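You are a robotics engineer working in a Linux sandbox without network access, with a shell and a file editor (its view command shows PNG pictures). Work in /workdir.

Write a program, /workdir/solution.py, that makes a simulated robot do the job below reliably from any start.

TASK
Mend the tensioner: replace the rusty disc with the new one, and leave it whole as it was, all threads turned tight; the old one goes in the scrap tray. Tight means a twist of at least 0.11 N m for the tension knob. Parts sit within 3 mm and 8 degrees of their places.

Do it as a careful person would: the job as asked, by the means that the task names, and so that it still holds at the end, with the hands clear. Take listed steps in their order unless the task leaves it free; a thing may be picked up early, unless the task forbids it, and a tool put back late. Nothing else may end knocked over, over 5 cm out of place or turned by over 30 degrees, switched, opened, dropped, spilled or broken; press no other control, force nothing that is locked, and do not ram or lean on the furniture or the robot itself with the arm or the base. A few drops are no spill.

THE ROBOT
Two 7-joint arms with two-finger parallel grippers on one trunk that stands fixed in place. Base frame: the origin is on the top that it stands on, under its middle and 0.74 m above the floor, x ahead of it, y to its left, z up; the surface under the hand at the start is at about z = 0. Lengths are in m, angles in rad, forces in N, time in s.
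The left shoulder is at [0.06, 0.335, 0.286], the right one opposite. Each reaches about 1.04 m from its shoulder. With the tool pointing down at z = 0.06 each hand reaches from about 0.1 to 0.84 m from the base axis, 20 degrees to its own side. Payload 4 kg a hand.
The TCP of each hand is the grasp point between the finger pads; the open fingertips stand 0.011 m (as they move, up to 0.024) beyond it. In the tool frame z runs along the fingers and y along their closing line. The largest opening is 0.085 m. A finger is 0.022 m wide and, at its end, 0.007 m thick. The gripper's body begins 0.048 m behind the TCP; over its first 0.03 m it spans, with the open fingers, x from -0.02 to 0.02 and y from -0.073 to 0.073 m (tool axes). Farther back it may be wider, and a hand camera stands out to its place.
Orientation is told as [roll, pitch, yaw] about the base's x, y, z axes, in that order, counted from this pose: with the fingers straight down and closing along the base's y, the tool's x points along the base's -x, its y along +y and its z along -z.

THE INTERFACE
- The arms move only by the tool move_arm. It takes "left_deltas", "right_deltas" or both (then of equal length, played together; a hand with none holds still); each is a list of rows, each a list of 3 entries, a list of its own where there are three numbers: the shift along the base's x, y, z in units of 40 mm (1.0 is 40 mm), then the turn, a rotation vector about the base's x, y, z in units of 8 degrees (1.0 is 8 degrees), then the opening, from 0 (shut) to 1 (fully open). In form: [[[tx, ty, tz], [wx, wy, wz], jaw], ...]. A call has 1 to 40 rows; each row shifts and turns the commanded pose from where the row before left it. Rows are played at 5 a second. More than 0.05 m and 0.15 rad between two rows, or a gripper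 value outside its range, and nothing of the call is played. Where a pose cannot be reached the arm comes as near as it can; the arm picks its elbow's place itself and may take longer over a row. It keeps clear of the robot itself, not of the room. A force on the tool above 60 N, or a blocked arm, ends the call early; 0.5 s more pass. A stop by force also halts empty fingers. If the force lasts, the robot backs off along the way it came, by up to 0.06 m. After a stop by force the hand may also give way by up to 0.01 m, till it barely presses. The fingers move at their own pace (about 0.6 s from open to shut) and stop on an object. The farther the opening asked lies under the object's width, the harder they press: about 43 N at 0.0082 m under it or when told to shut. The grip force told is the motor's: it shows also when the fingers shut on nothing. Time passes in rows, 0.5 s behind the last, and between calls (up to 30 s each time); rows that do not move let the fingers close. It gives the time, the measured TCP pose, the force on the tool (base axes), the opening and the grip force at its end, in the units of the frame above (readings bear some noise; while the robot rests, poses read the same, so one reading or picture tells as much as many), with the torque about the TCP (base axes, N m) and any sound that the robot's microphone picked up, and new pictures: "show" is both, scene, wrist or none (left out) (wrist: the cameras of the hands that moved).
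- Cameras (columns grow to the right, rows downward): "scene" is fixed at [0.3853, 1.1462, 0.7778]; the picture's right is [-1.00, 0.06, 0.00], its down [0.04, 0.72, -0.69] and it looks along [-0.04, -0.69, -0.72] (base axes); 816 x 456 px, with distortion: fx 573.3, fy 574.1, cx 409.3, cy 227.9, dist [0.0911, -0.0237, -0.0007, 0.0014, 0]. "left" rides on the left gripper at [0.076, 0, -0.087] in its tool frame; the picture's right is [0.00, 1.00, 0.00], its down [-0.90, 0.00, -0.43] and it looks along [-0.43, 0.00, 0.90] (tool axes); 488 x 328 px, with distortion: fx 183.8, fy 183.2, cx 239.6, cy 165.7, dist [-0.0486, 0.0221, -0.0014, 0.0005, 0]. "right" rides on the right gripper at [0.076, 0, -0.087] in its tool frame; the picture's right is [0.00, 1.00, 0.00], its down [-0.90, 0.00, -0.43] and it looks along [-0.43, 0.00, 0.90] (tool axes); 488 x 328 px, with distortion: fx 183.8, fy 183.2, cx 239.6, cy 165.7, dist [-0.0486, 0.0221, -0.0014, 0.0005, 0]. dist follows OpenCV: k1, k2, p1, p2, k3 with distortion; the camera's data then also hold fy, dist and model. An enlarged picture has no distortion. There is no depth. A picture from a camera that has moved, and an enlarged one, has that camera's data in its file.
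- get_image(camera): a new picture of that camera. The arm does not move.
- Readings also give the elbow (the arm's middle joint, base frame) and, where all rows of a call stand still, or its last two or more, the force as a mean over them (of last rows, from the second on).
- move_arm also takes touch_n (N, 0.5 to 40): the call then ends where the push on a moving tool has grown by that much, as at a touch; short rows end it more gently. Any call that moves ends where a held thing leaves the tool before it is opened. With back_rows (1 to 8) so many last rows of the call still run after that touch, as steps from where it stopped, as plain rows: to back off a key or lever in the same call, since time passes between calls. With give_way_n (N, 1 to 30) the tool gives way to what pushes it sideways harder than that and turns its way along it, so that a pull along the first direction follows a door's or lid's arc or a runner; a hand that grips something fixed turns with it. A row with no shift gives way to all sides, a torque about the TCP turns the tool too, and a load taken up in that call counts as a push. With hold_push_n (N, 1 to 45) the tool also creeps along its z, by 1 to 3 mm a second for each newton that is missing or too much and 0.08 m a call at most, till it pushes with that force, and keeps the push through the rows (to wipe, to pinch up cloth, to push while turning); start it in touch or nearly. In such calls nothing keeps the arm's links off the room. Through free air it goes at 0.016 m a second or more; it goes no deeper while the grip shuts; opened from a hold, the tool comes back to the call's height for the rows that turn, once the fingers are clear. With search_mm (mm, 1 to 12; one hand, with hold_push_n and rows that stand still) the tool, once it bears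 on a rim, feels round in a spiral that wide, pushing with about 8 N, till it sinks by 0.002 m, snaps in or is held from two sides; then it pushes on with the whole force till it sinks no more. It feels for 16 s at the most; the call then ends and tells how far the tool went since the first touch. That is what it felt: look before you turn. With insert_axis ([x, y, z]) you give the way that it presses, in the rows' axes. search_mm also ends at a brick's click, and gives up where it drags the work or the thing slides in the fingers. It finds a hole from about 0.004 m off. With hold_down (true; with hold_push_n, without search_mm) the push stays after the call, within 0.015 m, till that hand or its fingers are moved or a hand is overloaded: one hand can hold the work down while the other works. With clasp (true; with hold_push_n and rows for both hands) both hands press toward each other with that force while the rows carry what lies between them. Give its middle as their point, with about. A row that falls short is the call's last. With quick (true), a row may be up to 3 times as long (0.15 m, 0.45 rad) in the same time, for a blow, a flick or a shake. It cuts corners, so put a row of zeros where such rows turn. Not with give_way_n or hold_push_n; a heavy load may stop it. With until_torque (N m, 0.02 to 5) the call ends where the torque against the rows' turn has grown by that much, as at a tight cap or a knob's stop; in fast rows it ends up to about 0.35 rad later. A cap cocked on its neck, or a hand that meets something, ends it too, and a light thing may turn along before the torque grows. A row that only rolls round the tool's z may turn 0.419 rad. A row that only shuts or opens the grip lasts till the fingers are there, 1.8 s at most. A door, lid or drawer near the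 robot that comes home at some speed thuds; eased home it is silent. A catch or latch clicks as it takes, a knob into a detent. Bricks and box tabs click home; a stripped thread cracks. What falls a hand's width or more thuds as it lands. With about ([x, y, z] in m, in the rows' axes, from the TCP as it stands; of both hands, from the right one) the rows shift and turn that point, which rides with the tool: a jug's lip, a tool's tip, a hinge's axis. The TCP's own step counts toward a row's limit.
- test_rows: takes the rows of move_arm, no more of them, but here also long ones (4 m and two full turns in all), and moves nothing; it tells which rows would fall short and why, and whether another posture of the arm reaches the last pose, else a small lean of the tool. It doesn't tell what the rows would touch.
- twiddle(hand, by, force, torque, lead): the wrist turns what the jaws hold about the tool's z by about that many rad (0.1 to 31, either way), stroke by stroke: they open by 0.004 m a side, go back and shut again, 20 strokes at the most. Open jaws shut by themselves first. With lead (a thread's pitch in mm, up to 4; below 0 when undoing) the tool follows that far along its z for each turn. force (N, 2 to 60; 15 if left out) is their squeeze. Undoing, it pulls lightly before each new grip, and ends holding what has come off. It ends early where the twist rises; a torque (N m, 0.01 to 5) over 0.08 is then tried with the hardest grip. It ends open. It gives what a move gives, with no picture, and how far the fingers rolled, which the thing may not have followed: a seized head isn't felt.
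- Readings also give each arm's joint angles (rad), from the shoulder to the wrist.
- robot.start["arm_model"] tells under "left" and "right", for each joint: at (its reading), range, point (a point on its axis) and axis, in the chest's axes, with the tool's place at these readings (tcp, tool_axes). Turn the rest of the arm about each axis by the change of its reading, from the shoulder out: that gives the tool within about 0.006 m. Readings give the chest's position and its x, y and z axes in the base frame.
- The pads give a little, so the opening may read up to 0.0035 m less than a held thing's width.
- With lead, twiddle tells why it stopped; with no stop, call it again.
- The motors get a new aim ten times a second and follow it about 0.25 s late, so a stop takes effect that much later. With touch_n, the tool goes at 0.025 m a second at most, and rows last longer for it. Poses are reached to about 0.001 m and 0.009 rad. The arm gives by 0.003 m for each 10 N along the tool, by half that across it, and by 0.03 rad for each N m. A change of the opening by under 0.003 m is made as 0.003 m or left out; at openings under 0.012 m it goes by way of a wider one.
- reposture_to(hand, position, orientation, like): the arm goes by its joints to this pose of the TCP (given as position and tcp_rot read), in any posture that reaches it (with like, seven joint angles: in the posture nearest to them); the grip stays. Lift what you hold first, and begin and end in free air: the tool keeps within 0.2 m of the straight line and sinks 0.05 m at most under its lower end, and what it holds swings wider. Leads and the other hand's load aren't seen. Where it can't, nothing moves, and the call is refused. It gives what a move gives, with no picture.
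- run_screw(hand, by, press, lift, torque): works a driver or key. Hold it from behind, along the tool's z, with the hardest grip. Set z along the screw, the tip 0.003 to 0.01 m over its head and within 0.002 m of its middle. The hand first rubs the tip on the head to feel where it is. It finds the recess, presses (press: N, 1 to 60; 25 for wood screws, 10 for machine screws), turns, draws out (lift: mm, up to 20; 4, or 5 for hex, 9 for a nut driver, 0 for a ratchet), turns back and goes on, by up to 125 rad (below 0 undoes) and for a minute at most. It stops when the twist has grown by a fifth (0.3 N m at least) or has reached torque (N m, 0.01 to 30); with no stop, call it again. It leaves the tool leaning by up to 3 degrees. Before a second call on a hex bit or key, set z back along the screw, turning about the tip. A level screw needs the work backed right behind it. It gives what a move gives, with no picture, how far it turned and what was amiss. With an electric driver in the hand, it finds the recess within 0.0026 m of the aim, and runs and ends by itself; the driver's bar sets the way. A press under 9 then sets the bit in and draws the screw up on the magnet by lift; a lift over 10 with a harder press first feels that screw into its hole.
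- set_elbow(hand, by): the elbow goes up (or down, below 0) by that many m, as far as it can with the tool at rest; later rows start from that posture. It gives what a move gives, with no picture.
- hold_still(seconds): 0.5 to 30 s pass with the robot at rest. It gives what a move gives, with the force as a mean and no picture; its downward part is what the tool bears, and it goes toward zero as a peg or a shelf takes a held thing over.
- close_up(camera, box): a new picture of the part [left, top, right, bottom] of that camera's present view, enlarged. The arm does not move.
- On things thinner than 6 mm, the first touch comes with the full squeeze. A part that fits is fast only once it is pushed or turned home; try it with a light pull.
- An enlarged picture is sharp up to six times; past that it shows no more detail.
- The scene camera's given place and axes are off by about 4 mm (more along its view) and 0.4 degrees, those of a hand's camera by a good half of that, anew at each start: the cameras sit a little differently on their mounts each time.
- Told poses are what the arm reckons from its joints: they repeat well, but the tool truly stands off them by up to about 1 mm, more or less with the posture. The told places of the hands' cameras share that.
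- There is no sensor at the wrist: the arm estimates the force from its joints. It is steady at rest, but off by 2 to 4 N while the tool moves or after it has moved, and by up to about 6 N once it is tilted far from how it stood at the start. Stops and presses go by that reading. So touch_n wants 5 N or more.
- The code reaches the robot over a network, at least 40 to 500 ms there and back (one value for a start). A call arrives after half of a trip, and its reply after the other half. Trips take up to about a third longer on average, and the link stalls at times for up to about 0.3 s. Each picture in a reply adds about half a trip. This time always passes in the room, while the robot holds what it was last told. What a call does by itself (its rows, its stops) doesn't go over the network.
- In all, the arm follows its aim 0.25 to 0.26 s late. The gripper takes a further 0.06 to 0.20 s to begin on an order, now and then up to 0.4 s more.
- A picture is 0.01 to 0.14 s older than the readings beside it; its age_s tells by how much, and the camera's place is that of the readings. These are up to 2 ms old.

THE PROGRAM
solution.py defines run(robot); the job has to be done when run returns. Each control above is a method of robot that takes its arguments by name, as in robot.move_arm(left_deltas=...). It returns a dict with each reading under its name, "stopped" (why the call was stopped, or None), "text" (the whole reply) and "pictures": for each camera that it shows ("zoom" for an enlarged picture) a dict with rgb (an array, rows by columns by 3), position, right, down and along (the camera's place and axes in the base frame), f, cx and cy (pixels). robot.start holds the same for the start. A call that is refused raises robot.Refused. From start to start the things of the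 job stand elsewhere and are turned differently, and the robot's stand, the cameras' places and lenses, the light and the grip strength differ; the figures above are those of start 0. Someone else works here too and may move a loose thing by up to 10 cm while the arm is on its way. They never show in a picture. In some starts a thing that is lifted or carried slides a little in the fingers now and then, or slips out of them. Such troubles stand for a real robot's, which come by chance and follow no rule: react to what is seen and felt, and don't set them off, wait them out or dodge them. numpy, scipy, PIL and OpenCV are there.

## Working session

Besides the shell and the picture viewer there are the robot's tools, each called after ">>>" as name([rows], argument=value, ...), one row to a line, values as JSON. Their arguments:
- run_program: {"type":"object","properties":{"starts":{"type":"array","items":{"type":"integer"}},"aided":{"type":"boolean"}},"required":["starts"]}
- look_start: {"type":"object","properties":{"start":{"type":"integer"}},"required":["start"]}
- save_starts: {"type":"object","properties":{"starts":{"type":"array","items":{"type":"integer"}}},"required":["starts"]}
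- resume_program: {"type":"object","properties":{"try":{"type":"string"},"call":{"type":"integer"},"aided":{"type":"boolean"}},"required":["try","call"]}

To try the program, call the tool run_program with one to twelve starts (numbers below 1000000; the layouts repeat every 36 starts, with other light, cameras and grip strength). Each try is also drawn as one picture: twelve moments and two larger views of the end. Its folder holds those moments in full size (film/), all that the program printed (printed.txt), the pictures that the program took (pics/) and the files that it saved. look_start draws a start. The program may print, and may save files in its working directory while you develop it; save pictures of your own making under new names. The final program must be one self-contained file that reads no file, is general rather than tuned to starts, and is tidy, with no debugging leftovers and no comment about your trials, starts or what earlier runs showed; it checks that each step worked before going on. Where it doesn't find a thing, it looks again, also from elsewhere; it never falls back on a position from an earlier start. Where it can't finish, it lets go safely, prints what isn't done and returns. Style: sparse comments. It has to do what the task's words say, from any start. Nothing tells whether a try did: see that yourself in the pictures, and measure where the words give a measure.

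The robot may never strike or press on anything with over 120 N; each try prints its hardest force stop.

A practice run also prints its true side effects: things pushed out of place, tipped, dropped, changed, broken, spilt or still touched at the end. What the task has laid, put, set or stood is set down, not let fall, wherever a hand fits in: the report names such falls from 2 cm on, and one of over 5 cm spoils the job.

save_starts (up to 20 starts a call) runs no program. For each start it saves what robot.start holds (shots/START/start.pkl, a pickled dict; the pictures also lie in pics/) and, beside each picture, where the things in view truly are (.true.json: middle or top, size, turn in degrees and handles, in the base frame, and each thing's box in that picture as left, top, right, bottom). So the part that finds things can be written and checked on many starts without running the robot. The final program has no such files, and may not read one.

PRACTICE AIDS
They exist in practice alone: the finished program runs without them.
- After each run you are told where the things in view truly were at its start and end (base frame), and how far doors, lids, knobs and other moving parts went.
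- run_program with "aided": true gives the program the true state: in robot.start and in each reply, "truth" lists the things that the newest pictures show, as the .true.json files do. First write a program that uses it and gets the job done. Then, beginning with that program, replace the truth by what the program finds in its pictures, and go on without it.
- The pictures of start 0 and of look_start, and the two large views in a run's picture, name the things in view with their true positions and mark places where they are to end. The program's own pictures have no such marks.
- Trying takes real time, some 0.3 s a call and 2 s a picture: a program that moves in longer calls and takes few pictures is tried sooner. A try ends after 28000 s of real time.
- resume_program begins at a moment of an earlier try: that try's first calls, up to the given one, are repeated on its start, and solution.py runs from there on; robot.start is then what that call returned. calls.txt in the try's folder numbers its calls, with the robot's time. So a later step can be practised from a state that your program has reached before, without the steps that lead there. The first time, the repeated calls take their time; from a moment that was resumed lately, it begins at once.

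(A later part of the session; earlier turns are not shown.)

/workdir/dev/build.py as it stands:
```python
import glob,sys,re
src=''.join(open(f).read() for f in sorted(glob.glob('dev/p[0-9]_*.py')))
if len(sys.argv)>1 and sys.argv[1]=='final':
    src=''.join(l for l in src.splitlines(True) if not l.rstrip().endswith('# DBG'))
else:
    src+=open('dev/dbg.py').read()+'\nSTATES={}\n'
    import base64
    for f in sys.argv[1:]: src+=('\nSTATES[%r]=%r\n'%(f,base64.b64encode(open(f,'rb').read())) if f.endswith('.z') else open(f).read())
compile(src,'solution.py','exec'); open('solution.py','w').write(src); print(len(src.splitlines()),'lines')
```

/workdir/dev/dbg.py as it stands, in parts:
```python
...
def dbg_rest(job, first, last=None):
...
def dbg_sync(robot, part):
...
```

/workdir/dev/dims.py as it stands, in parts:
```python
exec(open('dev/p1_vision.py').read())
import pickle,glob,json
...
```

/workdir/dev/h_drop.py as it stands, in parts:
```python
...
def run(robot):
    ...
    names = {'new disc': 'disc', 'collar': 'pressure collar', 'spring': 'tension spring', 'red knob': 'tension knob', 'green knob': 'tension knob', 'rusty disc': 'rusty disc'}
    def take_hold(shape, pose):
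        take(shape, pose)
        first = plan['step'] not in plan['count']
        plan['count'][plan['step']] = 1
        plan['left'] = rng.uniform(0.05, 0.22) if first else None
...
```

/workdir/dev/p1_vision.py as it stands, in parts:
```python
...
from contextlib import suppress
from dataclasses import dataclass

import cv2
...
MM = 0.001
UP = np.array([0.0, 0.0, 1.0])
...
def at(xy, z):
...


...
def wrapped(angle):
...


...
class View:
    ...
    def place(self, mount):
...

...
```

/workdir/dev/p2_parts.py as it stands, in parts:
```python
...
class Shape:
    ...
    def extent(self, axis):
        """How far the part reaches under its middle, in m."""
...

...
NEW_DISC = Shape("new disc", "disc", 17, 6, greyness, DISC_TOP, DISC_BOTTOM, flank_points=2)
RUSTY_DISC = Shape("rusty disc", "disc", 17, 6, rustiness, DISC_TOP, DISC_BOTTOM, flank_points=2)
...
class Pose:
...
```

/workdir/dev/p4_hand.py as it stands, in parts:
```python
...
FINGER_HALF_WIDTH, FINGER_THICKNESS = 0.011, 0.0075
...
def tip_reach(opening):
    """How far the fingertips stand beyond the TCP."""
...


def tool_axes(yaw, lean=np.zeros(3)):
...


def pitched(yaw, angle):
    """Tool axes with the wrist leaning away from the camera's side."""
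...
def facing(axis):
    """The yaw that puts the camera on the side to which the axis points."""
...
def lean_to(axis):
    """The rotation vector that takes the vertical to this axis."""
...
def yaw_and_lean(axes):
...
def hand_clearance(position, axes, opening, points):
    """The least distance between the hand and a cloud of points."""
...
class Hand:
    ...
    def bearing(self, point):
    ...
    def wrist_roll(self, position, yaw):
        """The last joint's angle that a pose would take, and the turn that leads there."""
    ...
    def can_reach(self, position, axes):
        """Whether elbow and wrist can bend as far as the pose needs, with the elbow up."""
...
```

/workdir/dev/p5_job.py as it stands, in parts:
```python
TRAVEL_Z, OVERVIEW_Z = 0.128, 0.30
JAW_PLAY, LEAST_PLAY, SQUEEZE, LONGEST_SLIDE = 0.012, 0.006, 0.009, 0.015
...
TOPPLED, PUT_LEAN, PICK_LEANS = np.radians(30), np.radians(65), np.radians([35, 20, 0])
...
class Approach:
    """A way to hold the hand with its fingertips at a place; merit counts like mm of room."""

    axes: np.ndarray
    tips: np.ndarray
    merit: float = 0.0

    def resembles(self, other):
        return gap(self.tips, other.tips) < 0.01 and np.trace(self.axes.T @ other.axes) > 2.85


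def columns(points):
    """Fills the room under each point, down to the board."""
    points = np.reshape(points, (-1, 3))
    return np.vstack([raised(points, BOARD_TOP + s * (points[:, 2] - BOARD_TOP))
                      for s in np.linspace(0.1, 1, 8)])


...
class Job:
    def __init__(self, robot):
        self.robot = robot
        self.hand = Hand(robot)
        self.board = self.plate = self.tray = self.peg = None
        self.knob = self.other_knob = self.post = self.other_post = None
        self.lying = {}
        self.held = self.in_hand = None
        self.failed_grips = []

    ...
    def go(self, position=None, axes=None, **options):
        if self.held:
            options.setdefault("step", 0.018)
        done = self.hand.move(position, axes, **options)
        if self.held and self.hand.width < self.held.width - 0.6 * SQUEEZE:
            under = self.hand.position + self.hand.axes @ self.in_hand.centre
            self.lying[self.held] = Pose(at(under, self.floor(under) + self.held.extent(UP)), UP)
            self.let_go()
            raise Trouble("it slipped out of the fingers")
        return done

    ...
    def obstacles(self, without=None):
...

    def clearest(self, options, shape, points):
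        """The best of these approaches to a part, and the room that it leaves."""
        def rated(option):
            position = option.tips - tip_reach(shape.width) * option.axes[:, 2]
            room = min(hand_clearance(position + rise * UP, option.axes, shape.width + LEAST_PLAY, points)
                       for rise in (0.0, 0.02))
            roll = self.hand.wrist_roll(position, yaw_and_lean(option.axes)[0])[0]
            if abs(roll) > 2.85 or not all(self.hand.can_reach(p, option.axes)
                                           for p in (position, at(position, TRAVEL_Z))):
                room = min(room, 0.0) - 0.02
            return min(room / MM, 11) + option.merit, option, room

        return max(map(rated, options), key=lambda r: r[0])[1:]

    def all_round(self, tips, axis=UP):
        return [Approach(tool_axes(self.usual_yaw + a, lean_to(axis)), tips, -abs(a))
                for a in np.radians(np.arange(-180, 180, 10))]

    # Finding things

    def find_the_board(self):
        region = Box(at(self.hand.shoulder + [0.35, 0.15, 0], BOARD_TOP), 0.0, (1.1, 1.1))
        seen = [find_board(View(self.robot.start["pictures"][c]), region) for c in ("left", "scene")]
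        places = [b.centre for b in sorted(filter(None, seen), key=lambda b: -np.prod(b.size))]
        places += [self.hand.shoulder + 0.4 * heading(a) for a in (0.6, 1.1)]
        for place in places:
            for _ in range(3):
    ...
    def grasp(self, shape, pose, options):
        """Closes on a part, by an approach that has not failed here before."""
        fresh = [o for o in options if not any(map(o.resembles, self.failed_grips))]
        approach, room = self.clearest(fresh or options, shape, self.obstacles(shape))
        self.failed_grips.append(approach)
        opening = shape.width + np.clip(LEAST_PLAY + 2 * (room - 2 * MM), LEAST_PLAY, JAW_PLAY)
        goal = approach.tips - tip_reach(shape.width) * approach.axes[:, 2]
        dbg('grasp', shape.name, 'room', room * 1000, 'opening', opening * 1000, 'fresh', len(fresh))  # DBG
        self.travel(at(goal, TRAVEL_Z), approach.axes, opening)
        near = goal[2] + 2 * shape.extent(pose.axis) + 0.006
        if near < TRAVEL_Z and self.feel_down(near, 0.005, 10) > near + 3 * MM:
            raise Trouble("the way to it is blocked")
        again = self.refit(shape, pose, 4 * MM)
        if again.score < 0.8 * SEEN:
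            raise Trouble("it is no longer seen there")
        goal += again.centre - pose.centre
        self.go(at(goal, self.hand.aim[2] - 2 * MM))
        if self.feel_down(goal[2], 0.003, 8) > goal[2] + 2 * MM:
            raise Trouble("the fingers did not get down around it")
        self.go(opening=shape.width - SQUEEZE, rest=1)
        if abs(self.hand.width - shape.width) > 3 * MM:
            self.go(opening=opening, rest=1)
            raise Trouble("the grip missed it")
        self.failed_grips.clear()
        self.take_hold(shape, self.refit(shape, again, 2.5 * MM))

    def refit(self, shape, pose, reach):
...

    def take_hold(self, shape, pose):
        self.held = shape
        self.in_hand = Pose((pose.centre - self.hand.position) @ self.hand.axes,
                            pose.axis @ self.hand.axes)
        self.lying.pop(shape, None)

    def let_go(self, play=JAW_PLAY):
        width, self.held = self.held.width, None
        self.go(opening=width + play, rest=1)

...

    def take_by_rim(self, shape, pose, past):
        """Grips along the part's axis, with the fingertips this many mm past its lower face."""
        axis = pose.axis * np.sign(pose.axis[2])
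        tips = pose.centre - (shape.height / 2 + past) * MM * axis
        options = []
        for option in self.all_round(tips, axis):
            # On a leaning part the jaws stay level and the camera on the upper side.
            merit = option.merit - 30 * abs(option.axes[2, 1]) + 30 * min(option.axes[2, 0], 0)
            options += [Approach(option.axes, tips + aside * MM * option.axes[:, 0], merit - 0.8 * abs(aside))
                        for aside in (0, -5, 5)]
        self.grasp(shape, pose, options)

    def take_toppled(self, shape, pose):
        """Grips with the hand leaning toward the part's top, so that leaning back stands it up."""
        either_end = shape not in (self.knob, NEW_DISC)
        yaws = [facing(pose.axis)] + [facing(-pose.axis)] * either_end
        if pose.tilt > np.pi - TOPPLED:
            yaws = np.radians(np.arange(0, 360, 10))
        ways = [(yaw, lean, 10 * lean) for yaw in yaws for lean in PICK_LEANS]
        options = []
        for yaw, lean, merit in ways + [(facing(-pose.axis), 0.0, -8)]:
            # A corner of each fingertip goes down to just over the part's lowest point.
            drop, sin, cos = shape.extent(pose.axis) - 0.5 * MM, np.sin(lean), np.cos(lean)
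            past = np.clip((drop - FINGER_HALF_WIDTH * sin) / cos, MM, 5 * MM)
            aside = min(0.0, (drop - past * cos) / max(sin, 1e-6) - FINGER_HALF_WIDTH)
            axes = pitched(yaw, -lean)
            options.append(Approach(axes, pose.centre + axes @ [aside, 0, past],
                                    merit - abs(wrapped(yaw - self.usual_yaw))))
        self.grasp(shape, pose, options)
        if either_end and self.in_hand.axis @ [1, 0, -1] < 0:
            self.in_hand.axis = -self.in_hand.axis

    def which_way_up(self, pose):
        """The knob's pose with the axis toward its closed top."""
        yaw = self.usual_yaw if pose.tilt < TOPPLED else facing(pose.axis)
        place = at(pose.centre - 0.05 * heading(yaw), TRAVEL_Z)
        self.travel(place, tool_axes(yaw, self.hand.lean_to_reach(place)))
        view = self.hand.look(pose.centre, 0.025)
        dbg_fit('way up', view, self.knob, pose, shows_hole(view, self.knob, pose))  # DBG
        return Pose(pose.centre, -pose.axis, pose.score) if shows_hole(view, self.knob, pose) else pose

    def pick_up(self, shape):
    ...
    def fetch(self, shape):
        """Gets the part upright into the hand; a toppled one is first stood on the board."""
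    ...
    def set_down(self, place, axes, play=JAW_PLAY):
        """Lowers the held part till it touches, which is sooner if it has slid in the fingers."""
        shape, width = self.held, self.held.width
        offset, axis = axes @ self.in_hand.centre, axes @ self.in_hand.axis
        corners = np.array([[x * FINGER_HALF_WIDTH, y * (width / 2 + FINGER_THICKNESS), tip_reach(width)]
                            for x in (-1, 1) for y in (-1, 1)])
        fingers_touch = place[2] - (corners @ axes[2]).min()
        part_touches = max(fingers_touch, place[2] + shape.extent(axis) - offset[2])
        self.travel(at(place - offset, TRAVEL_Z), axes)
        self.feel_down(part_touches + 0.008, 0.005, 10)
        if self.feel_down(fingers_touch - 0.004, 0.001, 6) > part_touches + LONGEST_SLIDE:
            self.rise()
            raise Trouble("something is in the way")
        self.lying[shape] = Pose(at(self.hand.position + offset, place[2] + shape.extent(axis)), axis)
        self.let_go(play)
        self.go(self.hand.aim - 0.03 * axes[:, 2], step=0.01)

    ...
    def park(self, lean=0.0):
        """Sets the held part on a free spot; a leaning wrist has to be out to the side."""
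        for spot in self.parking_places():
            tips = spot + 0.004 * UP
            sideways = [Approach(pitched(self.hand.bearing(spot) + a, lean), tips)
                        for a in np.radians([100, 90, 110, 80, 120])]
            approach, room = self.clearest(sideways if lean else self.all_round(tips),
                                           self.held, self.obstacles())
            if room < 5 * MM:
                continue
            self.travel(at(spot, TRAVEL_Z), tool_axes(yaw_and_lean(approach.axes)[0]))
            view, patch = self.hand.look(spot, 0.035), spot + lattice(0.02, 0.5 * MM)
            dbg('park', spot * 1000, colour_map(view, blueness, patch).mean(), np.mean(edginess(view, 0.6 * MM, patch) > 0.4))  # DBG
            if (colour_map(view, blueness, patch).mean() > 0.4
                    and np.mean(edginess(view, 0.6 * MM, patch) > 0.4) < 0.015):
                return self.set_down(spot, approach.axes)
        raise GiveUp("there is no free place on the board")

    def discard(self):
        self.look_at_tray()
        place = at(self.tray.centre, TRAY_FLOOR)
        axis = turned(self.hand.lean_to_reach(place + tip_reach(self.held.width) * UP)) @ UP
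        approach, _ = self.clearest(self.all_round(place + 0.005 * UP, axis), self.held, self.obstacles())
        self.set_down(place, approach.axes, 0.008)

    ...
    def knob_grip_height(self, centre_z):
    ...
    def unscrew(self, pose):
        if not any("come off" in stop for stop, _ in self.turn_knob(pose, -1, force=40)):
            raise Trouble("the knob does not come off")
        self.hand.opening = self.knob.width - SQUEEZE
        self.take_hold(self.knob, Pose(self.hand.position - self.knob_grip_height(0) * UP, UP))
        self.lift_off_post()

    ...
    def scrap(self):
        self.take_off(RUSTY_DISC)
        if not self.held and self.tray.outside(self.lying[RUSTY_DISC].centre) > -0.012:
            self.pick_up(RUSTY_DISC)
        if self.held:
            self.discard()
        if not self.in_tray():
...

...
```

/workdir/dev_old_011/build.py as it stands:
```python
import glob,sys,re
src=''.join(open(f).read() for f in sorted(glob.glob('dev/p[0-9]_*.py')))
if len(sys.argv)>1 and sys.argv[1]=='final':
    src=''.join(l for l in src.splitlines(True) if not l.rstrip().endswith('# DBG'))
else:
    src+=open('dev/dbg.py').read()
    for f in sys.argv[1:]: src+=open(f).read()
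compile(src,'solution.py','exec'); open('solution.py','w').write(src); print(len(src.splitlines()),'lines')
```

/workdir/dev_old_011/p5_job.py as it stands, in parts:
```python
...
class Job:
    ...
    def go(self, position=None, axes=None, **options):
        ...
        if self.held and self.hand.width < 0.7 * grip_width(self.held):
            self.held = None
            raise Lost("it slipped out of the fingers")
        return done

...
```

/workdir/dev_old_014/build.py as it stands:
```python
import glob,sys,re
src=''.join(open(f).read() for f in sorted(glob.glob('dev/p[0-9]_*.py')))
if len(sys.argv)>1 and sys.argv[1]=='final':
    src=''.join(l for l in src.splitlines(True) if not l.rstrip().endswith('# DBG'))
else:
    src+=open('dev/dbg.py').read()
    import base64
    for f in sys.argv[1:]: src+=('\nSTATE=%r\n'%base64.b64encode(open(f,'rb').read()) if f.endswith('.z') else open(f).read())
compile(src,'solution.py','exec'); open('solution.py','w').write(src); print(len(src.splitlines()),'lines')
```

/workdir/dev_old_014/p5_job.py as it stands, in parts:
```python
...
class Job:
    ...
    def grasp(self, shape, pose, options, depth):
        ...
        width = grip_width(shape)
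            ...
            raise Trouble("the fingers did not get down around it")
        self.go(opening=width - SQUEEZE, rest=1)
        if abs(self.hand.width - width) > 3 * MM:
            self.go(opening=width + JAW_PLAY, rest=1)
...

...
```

>>> run_program(starts=[2,4,6,10,12,14], aided=true)

```text
start 2: the program ran to its end; ended at 654 s after 267 calls; force stops 0; side effects: none; picture: runs/028_start2/film.png
truly, at the start (base frame, m): tensioner plate middle [0.35, 0.586, 0.045], turned -131.0 degrees; disc middle [0.478, 0.681, 0.024], turned -141.0 degrees; disc middle [0.33, 0.551, 0.044], turned -131.0 degrees; pressure collar middle [0.33, 0.551, 0.051], turned -131.0 degrees; tension spring middle [0.33, 0.551, 0.062], turned -131.0 degrees; tension knob middle [0.383, 0.611, 0.078], turned -131.0 degrees; tension knob middle [0.33, 0.551, 0.078], turned -131.0 degrees; rusty disc middle [0.383, 0.611, 0.044], turned -131.0 degrees; scrap top [0.218, 0.47, 0.013], turned -141.0 degrees; repair board middle [0.373, 0.557, 0.016], turned -141.0 degrees; tensioner leaflet middle [0.486, 0.289, 0.133], turned -138.0 degrees; scrap tray middle [0.218, 0.47, 0.02], turned -141.0 degrees
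truly, at the end (base frame, m): tensioner plate middle [0.351, 0.586, 0.045], turned -131.0 degrees; disc middle [0.479, 0.681, 0.024], turned -141.0 degrees; pressure collar middle [0.426, 0.553, 0.019], turned 12.0 degrees; tension spring middle [0.498, 0.579, 0.017], turned -121.0 degrees; disc middle [0.33, 0.551, 0.044], turned -131.0 degrees; pressure collar middle [0.33, 0.551, 0.051], turned -131.0 degrees; tension spring middle [0.33, 0.551, 0.062], turned -131.0 degrees; tension knob middle [0.448, 0.565, 0.017], turned -114.0 degrees; tension knob middle [0.33, 0.551, 0.078], turned -131.0 degrees; rusty disc middle [0.383, 0.611, 0.044], turned -131.0 degrees; scrap top [0.218, 0.47, 0.013], turned -141.0 degrees; repair board middle [0.373, 0.557, 0.016], turned -141.0 degrees; scrap tray middle [0.218, 0.47, 0.02], turned -141.0 degrees; tensioner leaflet middle [0.486, 0.289, 0.133], turned -138.0 degrees
GAVE UP taking off the collar taking off the collar failed 8 times

start 4: the program ran to its end; ended at 846 s after 455 calls; force stops 0; side effects: none; picture: runs/028_start4/film.png
truly, at the start (base frame, m): tensioner plate middle [0.386, 0.608, 0.045], turned -115.0 degrees; disc middle [0.475, 0.732, 0.024], turned -126.0 degrees; pressure collar middle [0.411, 0.641, 0.051], turned -115.0 degrees; disc middle [0.377, 0.569, 0.044], turned -115.0 degrees; pressure collar middle [0.377, 0.569, 0.051], turned -115.0 degrees; tension spring middle [0.377, 0.569, 0.062], turned -115.0 degrees; tension knob middle [0.411, 0.641, 0.078], turned -115.0 degrees; tension knob middle [0.377, 0.569, 0.078], turned -115.0 degrees; rusty disc middle [0.411, 0.641, 0.044], turned -115.0 degrees; scrap top [0.277, 0.462, 0.013], turned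 -126.0 degrees; tensioner leaflet middle [0.477, 0.243, 0.133], turned -136.0 degrees; repair board middle [0.404, 0.585, 0.016], turned -126.0 degrees; scrap tray middle [0.277, 0.462, 0.02], turned -126.0 degrees
truly, at the end (base frame, m): tensioner plate middle [0.387, 0.609, 0.045], turned -116.0 degrees; disc middle [0.412, 0.641, 0.044], turned -128.0 degrees; pressure collar middle [0.411, 0.641, 0.051], turned -116.0 degrees; tension spring middle [0.411, 0.641, 0.063], turned -118.0 degrees; disc middle [0.377, 0.569, 0.044], turned -116.0 degrees; pressure collar middle [0.377, 0.569, 0.051], turned -116.0 degrees; tension spring middle [0.377, 0.569, 0.062], turned -116.0 degrees; tension knob middle [0.412, 0.641, 0.084], turned -118.0 degrees; tension knob middle [0.377, 0.569, 0.078], turned -116.0 degrees; rusty disc middle [0.273, 0.463, 0.016], turned 150.0 degrees; scrap top [0.277, 0.462, 0.013], turned -126.0 degrees; repair board middle [0.404, 0.586, 0.016], turned -126.0 degrees; scrap tray middle [0.277, 0.462, 0.02], turned -126.0 degrees; tensioner leaflet middle [0.477, 0.243, 0.133], turned -136.0 degrees
all ok

start 6: the program ran to its end; ended at 997 s after 585 calls; force stops 0; side effects: none; picture: runs/028_start6/film.png
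truly, at the start (base frame, m): tensioner plate middle [0.404, 0.446, 0.045], turned -157.0 degrees; disc middle [0.508, 0.603, 0.024], turned -137.0 degrees; pressure collar middle [0.443, 0.454, 0.051], turned -157.0 degrees; tension spring middle [0.443, 0.454, 0.062], turned -157.0 degrees; disc middle [0.37, 0.423, 0.044], turned -157.0 degrees; pressure collar middle [0.37, 0.423, 0.051], turned -157.0 degrees; tension spring middle [0.37, 0.423, 0.062], turned -157.0 degrees; tension knob middle [0.443, 0.454, 0.078], turned -157.0 degrees; tension knob middle [0.37, 0.423, 0.078], turned -157.0 degrees; rusty disc middle [0.443, 0.454, 0.044], turned -157.0 degrees; scrap top [0.261, 0.376, 0.013], turned -137.0 degrees; tensioner leaflet middle [0.508, 0.191, 0.133], turned -136.0 degrees; repair board middle [0.41, 0.472, 0.016], turned -137.0 degrees; scrap tray middle [0.261, 0.376, 0.02], turned -137.0 degrees
truly, at the end (base frame, m): tensioner plate middle [0.404, 0.446, 0.045], turned -157.0 degrees; disc middle [0.444, 0.455, 0.044], turned -61.0 degrees; pressure collar middle [0.444, 0.454, 0.051], turned -121.0 degrees; tension spring middle [0.444, 0.454, 0.063], turned 27.0 degrees; disc middle [0.37, 0.423, 0.044], turned -157.0 degrees; pressure collar middle [0.37, 0.423, 0.051], turned -157.0 degrees; tension spring middle [0.37, 0.423, 0.062], turned -157.0 degrees; tension knob middle [0.444, 0.454, 0.084], turned 149.0 degrees; tension knob middle [0.37, 0.423, 0.078], turned -157.0 degrees; rusty disc middle [0.261, 0.378, 0.016], turned -43.0 degrees; scrap top [0.261, 0.376, 0.013], turned -137.0 degrees; repair board middle [0.41, 0.472, 0.016], turned -137.0 degrees; scrap tray middle [0.261, 0.376, 0.02], turned -137.0 degrees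; tensioner leaflet middle [0.508, 0.191, 0.133], turned -136.0 degrees
all ok

start 10: the program ran to its end; ended at 639 s after 308 calls; force stops 0; side effects: tu rusty was dropped, not set down; picture: runs/028_start10/film.png
truly, at the start (base frame, m): tensioner plate middle [0.276, 0.535, 0.045], turned -176.0 degrees; disc middle [0.379, 0.677, 0.024], turned -130.0 degrees; pressure collar middle [0.316, 0.53, 0.051], turned -176.0 degrees; disc middle [0.237, 0.524, 0.044], turned -176.0 degrees; pressure collar middle [0.237, 0.524, 0.051], turned -176.0 degrees; tension knob middle [0.316, 0.53, 0.078], turned -176.0 degrees; tension knob middle [0.237, 0.524, 0.078], turned -176.0 degrees; rusty disc middle [0.316, 0.53, 0.044], turned -176.0 degrees; scrap top [0.165, 0.419, 0.013], turned -130.0 degrees; repair board middle [0.3, 0.535, 0.016], turned -130.0 degrees; tensioner leaflet middle [0.35, 0.165, 0.133], turned -141.0 degrees; scrap tray middle [0.165, 0.419, 0.02], turned -130.0 degrees
truly, at the end (base frame, m): tensioner plate middle [0.276, 0.535, 0.045], turned -176.0 degrees; disc middle [0.379, 0.677, 0.024], turned -130.0 degrees; pressure collar middle [0.306, 0.624, 0.013], turned 169.0 degrees; tension spring middle [0.398, 0.548, 0.017], turned 167.0 degrees; disc middle [0.237, 0.524, 0.044], turned -176.0 degrees; pressure collar middle [0.237, 0.524, 0.051], turned -176.0 degrees; tension knob middle [0.315, 0.451, 0.017], turned 177.0 degrees; tension knob middle [0.237, 0.524, 0.078], turned -176.0 degrees; rusty disc middle [0.244, 0.474, 0.026], turned 120.0 degrees; scrap top [0.165, 0.419, 0.013], turned -130.0 degrees; repair board middle [0.3, 0.535, 0.016], turned -130.0 degrees; scrap tray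 middle [0.165, 0.419, 0.02], turned -130.0 degrees; tensioner leaflet middle [0.35, 0.165, 0.133], turned -141.0 degrees
GAVE UP scrapping the rusty disc scrapping the rusty disc failed 8 times

start 12: the program ran to its end; ended at 1054 s after 593 calls; force stops 0; side effects: none; picture: runs/028_start12/film.png
truly, at the start (base frame, m): tensioner plate middle [0.382, 0.554, 0.045], turned -141.0 degrees; disc middle [0.465, 0.706, 0.024], turned -137.0 degrees; pressure collar middle [0.418, 0.573, 0.051], turned -141.0 degrees; tension spring middle [0.418, 0.573, 0.062], turned -141.0 degrees; disc middle [0.356, 0.523, 0.044], turned -141.0 degrees; pressure collar middle [0.356, 0.523, 0.051], turned -141.0 degrees; tension spring middle [0.356, 0.523, 0.062], turned -141.0 degrees; tension knob middle [0.418, 0.573, 0.078], turned -141.0 degrees; tension knob middle [0.356, 0.523, 0.078], turned -141.0 degrees; rusty disc middle [0.418, 0.573, 0.044], turned -141.0 degrees; scrap top [0.222, 0.476, 0.013], turned -137.0 degrees; repair board middle [0.37, 0.574, 0.016], turned -137.0 degrees; tensioner leaflet middle [0.481, 0.262, 0.133], turned -128.0 degrees; scrap tray middle [0.222, 0.476, 0.02], turned -137.0 degrees
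truly, at the end (base frame, m): tensioner plate middle [0.383, 0.554, 0.045], turned -141.0 degrees; disc middle [0.419, 0.573, 0.044], turned 124.0 degrees; pressure collar middle [0.419, 0.573, 0.051], turned -132.0 degrees; tension spring middle [0.419, 0.573, 0.063], turned -15.0 degrees; disc middle [0.356, 0.523, 0.044], turned -141.0 degrees; pressure collar middle [0.356, 0.523, 0.051], turned -141.0 degrees; tension spring middle [0.356, 0.523, 0.062], turned -141.0 degrees; tension knob middle [0.419, 0.573, 0.084], turned -62.0 degrees; tension knob middle [0.356, 0.523, 0.078], turned -141.0 degrees; rusty disc middle [0.22, 0.477, 0.016], turned -32.0 degrees; scrap top [0.221, 0.475, 0.013], turned -137.0 degrees; repair board middle [0.37, 0.574, 0.016], turned -137.0 degrees; scrap tray middle [0.221, 0.475, 0.02], turned -137.0 degrees; tensioner leaflet middle [0.481, 0.262, 0.133], turned -128.0 degrees
all ok

start 14: the program ran to its end; ended at 1141 s after 633 calls; force stops 0; side effects: none; picture: runs/028_start14/film.png
truly, at the start (base frame, m): tensioner plate middle [0.468, 0.549, 0.045], turned -140.0 degrees; disc middle [0.52, 0.656, 0.024], turned -132.0 degrees; pressure collar middle [0.504, 0.568, 0.051], turned -140.0 degrees; disc middle [0.443, 0.517, 0.044], turned -140.0 degrees; pressure collar middle [0.443, 0.517, 0.051], turned -140.0 degrees; tension knob middle [0.504, 0.568, 0.078], turned -140.0 degrees; tension knob middle [0.443, 0.517, 0.078], turned -140.0 degrees; rusty disc middle [0.504, 0.568, 0.044], turned -140.0 degrees; scrap top [0.351, 0.416, 0.013], turned -57.0 degrees; repair board middle [0.436, 0.517, 0.016], turned -132.0 degrees; tensioner leaflet middle [0.5, 0.231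, 0.133], turned -135.0 degrees; scrap tray middle [0.351, 0.416, 0.02], turned -57.0 degrees
truly, at the end (base frame, m): tensioner plate middle [0.469, 0.548, 0.045], turned -140.0 degrees; disc middle [0.505, 0.568, 0.044], turned -104.0 degrees; pressure collar middle [0.504, 0.567, 0.051], turned -72.0 degrees; tension spring middle [0.503, 0.569, 0.063], turned -132.0 degrees; disc middle [0.443, 0.517, 0.044], turned -140.0 degrees; tension knob middle [0.505, 0.568, 0.084], turned -171.0 degrees; tension knob middle [0.443, 0.517, 0.078], turned -140.0 degrees; rusty disc middle [0.352, 0.419, 0.016], turned 169.0 degrees; scrap top [0.351, 0.416, 0.013], turned -57.0 degrees; repair board middle [0.436, 0.517, 0.016], turned -132.0 degrees; scrap tray middle [0.351, 0.416, 0.02], turned -57.0 degrees; tensioner leaflet middle [0.5, 0.231, 0.133], turned -135.0 degrees
all ok
```

```bash
cd /workdir && for s in 2 10; do echo == $s; grep -E "STEP|TROUBLE|LANDED|grasp|inspect.*(True|False)|near " runs/028_start$s/dbg.txt | tac | awk '/STEP/{print; exit} {print}' | tac | cut -c1-150 | sed -n 4,26p; done; grep -hE "TROUBLE" runs/028_start{4,6,12,14}/dbg.txt | grep -v slipped; grep -h LANDED runs/028_start{4,6,12,14}/dbg.txt | grep -v "tilt 0 " | cut -c13-90
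```

```text
== 2
 359.7 c94 #25 near collar [[382.9 610.8  51. ] ax[0. 0. 1.] s0.41] E[-0.1 -0.2  0. ] tilt0
 369.2 c97 TROUBLE taking off the collar it slipped out of the fingers
 371.9 c100 LANDED collar (0.426 0.553 0.019) tilt 90 from post 72
 379.2 c106 #27 inspect collar [[394.9 576.2  36. ] ax[ 0.71 -0.71  0.  ] s0.20] E[-31.1  23.2  17. ] tilt90 False
 397.5 c115 #30 inspect collar [[425.6 553.2  20. ] ax[ 0.21 -0.98  0.  ] s0.42] E[-0.4  0.2  1. ] tilt90 True
 405.9 c121 #32 inspect collar [[425.4 553.3  20. ] ax[ 0.21 -0.98  0.  ] s0.40] E[-0.6  0.3  1. ] tilt90 True
 405.9 c121 grasp collar room -1.37 opening 28 fresh 7
 414.9 c125 #34 near collar [[425.7 553.1  20. ] ax[ 0.21 -0.98  0.  ] s0.59] E[-0.3  0.1  1. ] tilt90
 420.9 c128 TROUBLE taking off the collar the fingers did not get down around it
 434.1 c138 #36 inspect collar [[425.4 553.2  20. ] ax[ 0.21 -0.98  0.  ] s0.42] E[-0.6  0.2  1. ] tilt90 True
 442.5 c144 #38 inspect collar [[425.4 553.3  20. ] ax[ 0.22 -0.98  0.  ] s0.41] E[-0.6  0.3  1. ] tilt90 True
 442.5 c144 grasp collar room -1.28 opening 28 fresh 3
 456.0 c148 #40 near collar [[425.7 552.3  20. ] ax[ 0.22 -0.98  0.  ] s0.54] E[-0.3 -0.7  1. ] tilt90
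 462.2 c151 TROUBLE taking off the collar the fingers did not get down around it
 479.9 c161 #42 inspect collar [[425.5 553.2  20. ] ax[ 0.21 -0.98  0.  ] s0.44] E[-0.5  0.2  1. ] tilt90 True
 488.4 c167 #44 inspect collar [[425.3 553.3  20. ] ax[ 0.21 -0.98  0.  ] s0.45] E[-0.7  0.3  1. ] tilt90 True
 488.4 c167 grasp collar room -1.39 opening 28 fresh 0
 497.3 c171 #46 near collar [[425.6 553.2  20. ] ax[ 0.21 -0.98  0.  ] s0.58] E[-0.4  0.2  1. ] tilt90
 503.3 c174 TROUBLE taking off the collar the fingers did not get down around it
 516.4 c184 #48 inspect collar [[425.5 553.4  20. ] ax[ 0.21 -0.98  0.  ] s0.40] E[-0.5  0.4  1. ] tilt90 True
 525.1 c190 #50 inspect collar [[425.5 553.1  20. ] ax[ 0.21 -0.98  0.  ] s0.41] E[-0.5  0.1  1. ] tilt90 True
 525.1 c190 grasp collar room -1.25 opening 28 fresh 0
 534.2 c194 #52 near collar [[425.6 553.4  20. ] ax[ 0.21 -0.98  0.  ] s0.58] E[-0.4  0.4  1. ] tilt90
== 10
 392.0 c144 #34 near rusty disc [[317.1 529.6  44. ] ax[0. 0. 1.] s0.33] E[0.1 0.6 0. ] tilt0
 400.6 c147 TROUBLE scrapping the rusty disc it slipped out of the fingers
 403.2 c150 LANDED rusty disc (0.244 0.474 0.026) tilt 90 from post 92
 408.3 c156 #36 inspect rusty disc [[206.3 447.   26. ] ax[-0.66 -0.75  0.  ] s0.29] E[-37.7 -27.    0. ] tilt90 False
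 425.5 c165 #39 inspect rusty disc [[243.2 473.4  26. ] ax[0.87 0.5  0.  ] s0.43] E[-0.8 -0.6  0. ] tilt90 True
 432.2 c171 #41 inspect rusty disc [[243.5 473.5  26. ] ax[0.87 0.5  0.  ] s0.41] E[-0.5 -0.5  0. ] tilt90 True
 432.2 c171 grasp rusty disc room -13.2 opening 40 fresh 7
 442.4 c175 #43 near rusty disc [[243.5 473.9  26. ] ax[0.87 0.5  0.  ] s0.47] E[-0.5 -0.1  0. ] tilt90
 445.7 c178 TROUBLE scrapping the rusty disc the fingers did not get down around it
 457.2 c188 #45 inspect rusty disc [[243.2 473.9  26. ] ax[0.87 0.5  0.  ] s0.41] E[-0.8 -0.1  0. ] tilt90 True
 463.9 c194 #47 inspect rusty disc [[243.3 473.6  26. ] ax[0.87 0.5  0.  ] s0.40] E[-0.7 -0.4  0. ] tilt90 True
 463.9 c194 grasp rusty disc room -23.7 opening 40 fresh 5
 474.6 c197 TROUBLE scrapping the rusty disc a place could not be reached
 481.8 c206 #50 inspect rusty disc [[243.  473.9  26. ] ax[0.87 0.5  0.  ] s0.42] E[-1.  -0.1  0. ] tilt90 True
 488.6 c212 #52 inspect rusty disc [[243.4 473.8  26. ] ax[0.87 0.5  0.  ] s0.41] E[-0.6 -0.2  0. ] tilt90 True
 488.6 c212 grasp rusty disc room -29.3 opening 40 fresh 3
 502.1 c216 #54 near rusty disc [[243.5 474.1  26. ] ax[0.87 0.5  0.  ] s0.39] E[-0.5  0.1  0. ] tilt90
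 506.5 c219 TROUBLE scrapping the rusty disc the fingers did not get down around it
 516.3 c229 #56 inspect rusty disc [[243.3 473.9  26. ] ax[0.87 0.5  0.  ] s0.43] E[-0.7 -0.1  0. ] tilt90 True
 523.6 c235 #58 inspect rusty disc [[243.5 474.1  26. ] ax[0.87 0.5  0.  ] s0.42] E[-0.5  0.1  0. ] tilt90 True
 523.6 c235 grasp rusty disc room -28.9 opening 40 fresh 1
 536.9 c239 #60 near rusty disc [[243.8 474.2  26. ] ax[0.87 0.5  0.  ] s0.40] E[-0.2  0.2  0. ] tilt90
 541.2 c242 TROUBLE scrapping the rusty disc the fingers did not get down around it
 567.5 c262 TROUBLE putting on the collar it is no longer seen there
 518.0 c229 TROUBLE scrapping the rusty disc it is no longer seen there
 672.8 c296 TROUBLE scrapping the rusty disc it is no longer seen there
 957.7 c495 TROUBLE putting on the knob it is no longer seen there
1090.5 c594 TROUBLE putting on the knob it does not go onto the post
LANDED rusty disc (0.364 0.604 0.028) tilt 180 from post 60
LANDED red knob (0.449 0.619 0.017) tilt 180 from post 44
ANDED spring (0.414 0.526 0.016) tilt 90 from post 77
LANDED red knob (0.499 0.473 0.017) tilt 180 from post 59
LANDED rusty disc (0.289 0.502 0.012) tilt 180 from post 148
LANDED spring (0.322 0.629 0.016) tilt 90 from post 112
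ANDED red knob (0.552 0.586 0.024) tilt 135 from post 51
LANDED collar (0.586 0.515 0.013) tilt 180 from post 97
LANDED rusty disc (0.479 0.527 0.028) tilt 180 from post 48
LANDED collar (0.504 0.567 0.051) tilt 180 from post 1
```

```bash
cd /workdir && cp -r dev dev_old_028 && python3 - <<'E'
def rep(a,b,n=1):
    global s
    assert s.count(a)==n,(a,s.count(a))
    s=s.replace(a,b)
p='dev/p5_job.py'; s=open(p).read()
rep('''    tips: np.ndarray
    merit: float = 0.0
''','''    tips: np.ndarray
    width: float
    merit: float = 0.0

    @property
    def position(self):
        return self.tips - tip_reach(self.width) * self.axes[:, 2]
''')
rep("self.held = self.in_hand = None","self.held = self.in_hand = self.grip = None")
rep("self.hand.width < self.held.width - 0.6 * SQUEEZE","self.hand.width < self.grip - 0.6 * SQUEEZE")
a=s.index('    def clearest('); b=s.index('    # Finding things')
s=s[:a]+'''    def clearest(self, options, points):
        """The best of these approaches, and the room that it leaves."""
        def rated(option):
            position, axes = option.position, option.axes
            room = min(hand_clearance(position + rise * UP, axes, option.width + LEAST_PLAY, points)
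                       for rise in (0.0, 0.02))
            roll = self.hand.wrist_roll(position, yaw_and_lean(axes)[0])[0]
            if abs(roll) > 2.85 or not all(self.hand.can_reach(p, axes)
                                           for p in (position, at(position, TRAVEL_Z))):
                room = min(room, 0.0) - 0.02
            blocked = room < MM
            return min(room / MM, 11) + option.merit - 20 * blocked, option, room

        return max(map(rated, options), key=lambda r: r[0])[1:]

    def all_round(self, tips, width, axis=UP):
        return [Approach(tool_axes(self.usual_yaw + a, lean_to(axis)), tips, width, -abs(a))
                for a in np.radians(np.arange(-180, 180, 10))]

'''+s[b:]
rep("self.clearest(fresh or options, shape, self.obstacles(shape))","self.clearest(fresh or options, self.obstacles(shape))")
rep('''        opening = shape.width + np.clip(LEAST_PLAY + 2 * (room - 2 * MM), LEAST_PLAY, JAW_PLAY)
        goal = approach.tips - tip_reach(shape.width) * approach.axes[:, 2]
''','''        goal, width = approach.position, approach.width
        opening = width + np.clip(LEAST_PLAY + 2 * (room - 2 * MM), LEAST_PLAY, JAW_PLAY)
''')
rep('''        self.go(opening=shape.width - SQUEEZE, rest=1)
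        if abs(self.hand.width - shape.width) > 3 * MM:''','''        self.go(opening=width - SQUEEZE, rest=1)
        if abs(self.hand.width - width) > 3 * MM:''')
rep("self.take_hold(shape, self.refit(shape, again, 2.5 * MM))","self.take_hold(shape, self.refit(shape, again, 2.5 * MM), width)")
rep('''    def take_hold(self, shape, pose):
        self.held = shape
''','''    def take_hold(self, shape, pose, width):
        self.held, self.grip = shape, width
''')
rep('''        width, self.held = self.held.width, None
        self.go(opening=width + play, rest=1)''','''        self.held = None
        self.go(opening=self.grip + play, rest=1)''')
a=s.index('    def take_by_rim('); b=s.index('    def which_way_up(')
s=s[:a]+'''    def take_by_rim(self, shape, pose, past):
        """Grips along the part's axis, with the fingertips this many mm past its lower face."""
        axis = pose.axis * np.sign(pose.axis[2])
        options = self.all_round(pose.centre - (shape.height / 2 + past) * MM * axis, shape.width, axis)
        for option in options:
            # On a leaning part the jaws stay level and the camera on the upper side.
            option.merit += 30 * (min(option.axes[2, 0], 0) - abs(option.axes[2, 1]))
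        self.grasp(shape, pose, with_sidesteps(options))

    def take_toppled(self, shape, pose):
        """Grips with the hand leaning toward the part's top, so that leaning back stands it up."""
        either_end = shape not in (self.knob, NEW_DISC)
        yaws = [facing(pose.axis)] + [facing(-pose.axis)] * either_end
        if pose.tilt > np.pi - TOPPLED:
            yaws = np.radians(np.arange(0, 360, 10))
        options = []
        for yaw, lean in product(yaws, PICK_LEANS):
            # A corner of each fingertip goes down to just over the part's lowest point.
            drop, sin, cos = shape.extent(pose.axis) - 0.5 * MM, np.sin(lean), np.cos(lean)
            past = np.clip((drop - FINGER_HALF_WIDTH * sin) / cos, MM, 5 * MM)
            aside = min(0.0, (drop - past * cos) / max(sin, 1e-6) - FINGER_HALF_WIDTH)
            axes = pitched(yaw, -lean)
            options.append(Approach(axes, pose.centre + axes @ [aside, 0, past], shape.width,
                                    10 * lean - abs(wrapped(yaw - self.usual_yaw))))
        if abs(pose.axis[2]) < 0.2:
            # A grip by the faces only serves to get it out of a tight place.
            tips = pose.centre + (shape.radius - 14) * MM * UP
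            options += with_sidesteps([Approach(tool_axes(facing(pose.axis) + a), tips, shape.height * MM, -14)
                                       for a in (-np.pi / 2, np.pi / 2)])
        self.grasp(shape, pose, options)
        if either_end and self.in_hand.axis @ [1, 0, -1] < 0:
            self.in_hand.axis = -self.in_hand.axis

'''+s[b:]
rep("tips = pose.centre + (shape.radius - 14) * MM * UP","tips = pose.centre + max(shape.radius - 14, -2) * MM * UP")
rep('''def columns(''','''def with_sidesteps(options):
    """The approaches, and each again a little off the middle of the pads."""
    return [replace(o, tips=o.tips + aside * MM * o.axes[:, 0], merit=o.merit - 0.8 * abs(aside))
            for o in options for aside in (0, -5, 5)]


def columns(''')
rep("shape, width = self.held, self.held.width","shape, width = self.held, self.grip")
rep('''            sideways = [Approach(pitched(self.hand.bearing(spot) + a, lean), tips)''','''            sideways = [Approach(pitched(self.hand.bearing(spot) + a, lean), tips, self.grip)''')
rep('''self.clearest(sideways if lean else self.all_round(tips),
                                           self.held, self.obstacles())''','''self.clearest(sideways if lean else self.all_round(tips, self.grip),
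                                           self.obstacles())''')
rep("tip_reach(self.held.width) * UP","tip_reach(self.grip) * UP")
rep("self.clearest(self.all_round(place + 0.005 * UP, axis), self.held, self.obstacles())","self.clearest(self.all_round(place + 0.005 * UP, self.grip, axis), self.obstacles())")
rep("self.take_hold(self.knob, Pose(self.hand.position - self.knob_grip_height(0) * UP, UP))","self.take_hold(self.knob, Pose(self.hand.position - self.knob_grip_height(0) * UP, UP), self.knob.width)")
rep("            self.pick_up(RUSTY_DISC)\n","            self.fetch(RUSTY_DISC)\n")
open(p,'w').write(s)
p='dev/p1_vision.py'; s=open(p).read()
rep("from dataclasses import dataclass\n","from dataclasses import dataclass, replace\nfrom itertools import product\n")
open(p,'w').write(s)
p='dev/h_drop.py'; s=open(p).read()
rep('''    def take_hold(shape, pose):
        take(shape, pose)''','''    def take_hold(shape, pose, width):
        take(shape, pose, width)''')
open(p,'w').write(s)
E
grep -n "held.width" dev/p5_job.py; ls runs/028_start2/*.z runs/028_start10/*.z; sed -n 98,103p runs/028_start2/calls.txt; sed -n 148,153p runs/028_start10/calls.txt
```

```text
runs/028_start10/state_131.z
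runs/028_start10/state_24.z
runs/028_start10/state_3.z
runs/028_start10/state_42.z
runs/028_start10/state_72.z
runs/028_start2/state_24.z
runs/028_start2/state_3.z
runs/028_start2/state_49.z
runs/028_start2/state_82.z
98 370.5 s move_arm
99 371.9 s hold_still
100 372.3 s close_up
101 374.1 s move_arm
102 375.5 s hold_still
103 375.9 s close_up
148 402.1 s move_arm
149 403.2 s hold_still
150 403.2 s close_up
151 404.7 s move_arm
152 405.7 s hold_still
153 405.8 s close_up
```

```bash
cd /workdir && cat > dev/h3.py <<'E'

def run(robot):
    t = round(robot.start['time'])
    if t < 385:
        job = dbg_sync(robot, 'start2/')
        dbg_rest(job, 'taking off the collar')
    else:
        job = dbg_sync(robot, 'start10/')
        dbg_rest(job, 'scrapping the rusty disc')
E
python3 dev/build.py dev/h3.py runs/028_start2/state_82.z runs/028_start10/state_131.z
```

```text
1554 lines
```

>>> resume_program(try="028_start2", call=98, aided=true)

```text
start 2: the program ran to its end; ended at 661 s after 158 calls; force stops 0; side effects: none; picture: runs/029_start2/film.png
truly, at the start (base frame, m): tensioner plate middle [0.35, 0.586, 0.045], turned -131.0 degrees; disc middle [0.478, 0.681, 0.024], turned -141.0 degrees; disc middle [0.33, 0.551, 0.044], turned -131.0 degrees; pressure collar middle [0.33, 0.551, 0.051], turned -131.0 degrees; tension spring middle [0.33, 0.551, 0.062], turned -131.0 degrees; tension knob middle [0.383, 0.611, 0.078], turned -131.0 degrees; tension knob middle [0.33, 0.551, 0.078], turned -131.0 degrees; rusty disc middle [0.383, 0.611, 0.044], turned -131.0 degrees; scrap top [0.218, 0.47, 0.013], turned -141.0 degrees; repair board middle [0.373, 0.557, 0.016], turned -141.0 degrees; tensioner leaflet middle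 [0.486, 0.289, 0.133], turned -138.0 degrees; scrap tray middle [0.218, 0.47, 0.02], turned -141.0 degrees
truly, at the end (base frame, m): tensioner plate middle [0.351, 0.586, 0.045], turned -131.0 degrees; disc middle [0.479, 0.681, 0.024], turned -141.0 degrees; pressure collar middle [0.405, 0.511, 0.013], turned -16.0 degrees; tension spring middle [0.498, 0.579, 0.017], turned -121.0 degrees; disc middle [0.33, 0.551, 0.044], turned -131.0 degrees; pressure collar middle [0.33, 0.551, 0.051], turned -131.0 degrees; tension spring middle [0.33, 0.551, 0.062], turned -131.0 degrees; tension knob middle [0.449, 0.566, 0.017], turned -112.0 degrees; tension knob middle [0.33, 0.551, 0.078], turned -131.0 degrees; rusty disc middle [0.383, 0.611, 0.044], turned -131.0 degrees; scrap top [0.218, 0.47, 0.013], turned -141.0 degrees; repair board middle [0.373, 0.557, 0.016], turned -141.0 degrees; tensioner leaflet middle [0.486, 0.289, 0.133], turned -138.0 degrees; scrap tray middle [0.218, 0.47, 0.02], turned -141.0 degrees
taking off the collar: the fingers did not get down around it
taking off the collar: the fingers did not get down around it
taking off the collar: it is no longer seen there
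ok
```

>>> resume_program(try="028_start10", call=148, aided=true)

```text
start 10: the program ran to its end; ended at 684 s after 182 calls; force stops 0; side effects: none; picture: runs/030_start10/film.png
truly, at the start (base frame, m): tensioner plate middle [0.276, 0.535, 0.045], turned -176.0 degrees; disc middle [0.379, 0.677, 0.024], turned -130.0 degrees; pressure collar middle [0.316, 0.53, 0.051], turned -176.0 degrees; disc middle [0.237, 0.524, 0.044], turned -176.0 degrees; pressure collar middle [0.237, 0.524, 0.051], turned -176.0 degrees; tension knob middle [0.316, 0.53, 0.078], turned -176.0 degrees; tension knob middle [0.237, 0.524, 0.078], turned -176.0 degrees; rusty disc middle [0.316, 0.53, 0.044], turned -176.0 degrees; scrap top [0.165, 0.419, 0.013], turned -130.0 degrees; repair board middle [0.3, 0.535, 0.016], turned -130.0 degrees; tensioner leaflet middle [0.35, 0.165, 0.133], turned -141.0 degrees; scrap tray middle [0.165, 0.419, 0.02], turned -130.0 degrees
truly, at the end (base frame, m): tensioner plate middle [0.276, 0.535, 0.045], turned -176.0 degrees; disc middle [0.379, 0.677, 0.024], turned -130.0 degrees; pressure collar middle [0.306, 0.624, 0.013], turned 169.0 degrees; tension spring middle [0.398, 0.548, 0.017], turned 167.0 degrees; disc middle [0.237, 0.524, 0.044], turned -176.0 degrees; pressure collar middle [0.237, 0.524, 0.051], turned -176.0 degrees; tension knob middle [0.315, 0.451, 0.017], turned 177.0 degrees; tension knob middle [0.237, 0.524, 0.078], turned -175.0 degrees; rusty disc middle [0.165, 0.417, 0.016], turned 164.0 degrees; scrap top [0.165, 0.419, 0.013], turned -130.0 degrees; scrap tray middle [0.165, 0.419, 0.02], turned -130.0 degrees; repair board middle [0.3, 0.535, 0.016], turned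 -130.0 degrees; tensioner leaflet middle [0.35, 0.165, 0.133], turned -141.0 degrees
scrapping the rusty disc: the fingers did not get down around it
scrapping the rusty disc: a place could not be reached
scrapping the rusty disc: the fingers did not get down around it
scrapping the rusty disc: the fingers did not get down around it
ok
```

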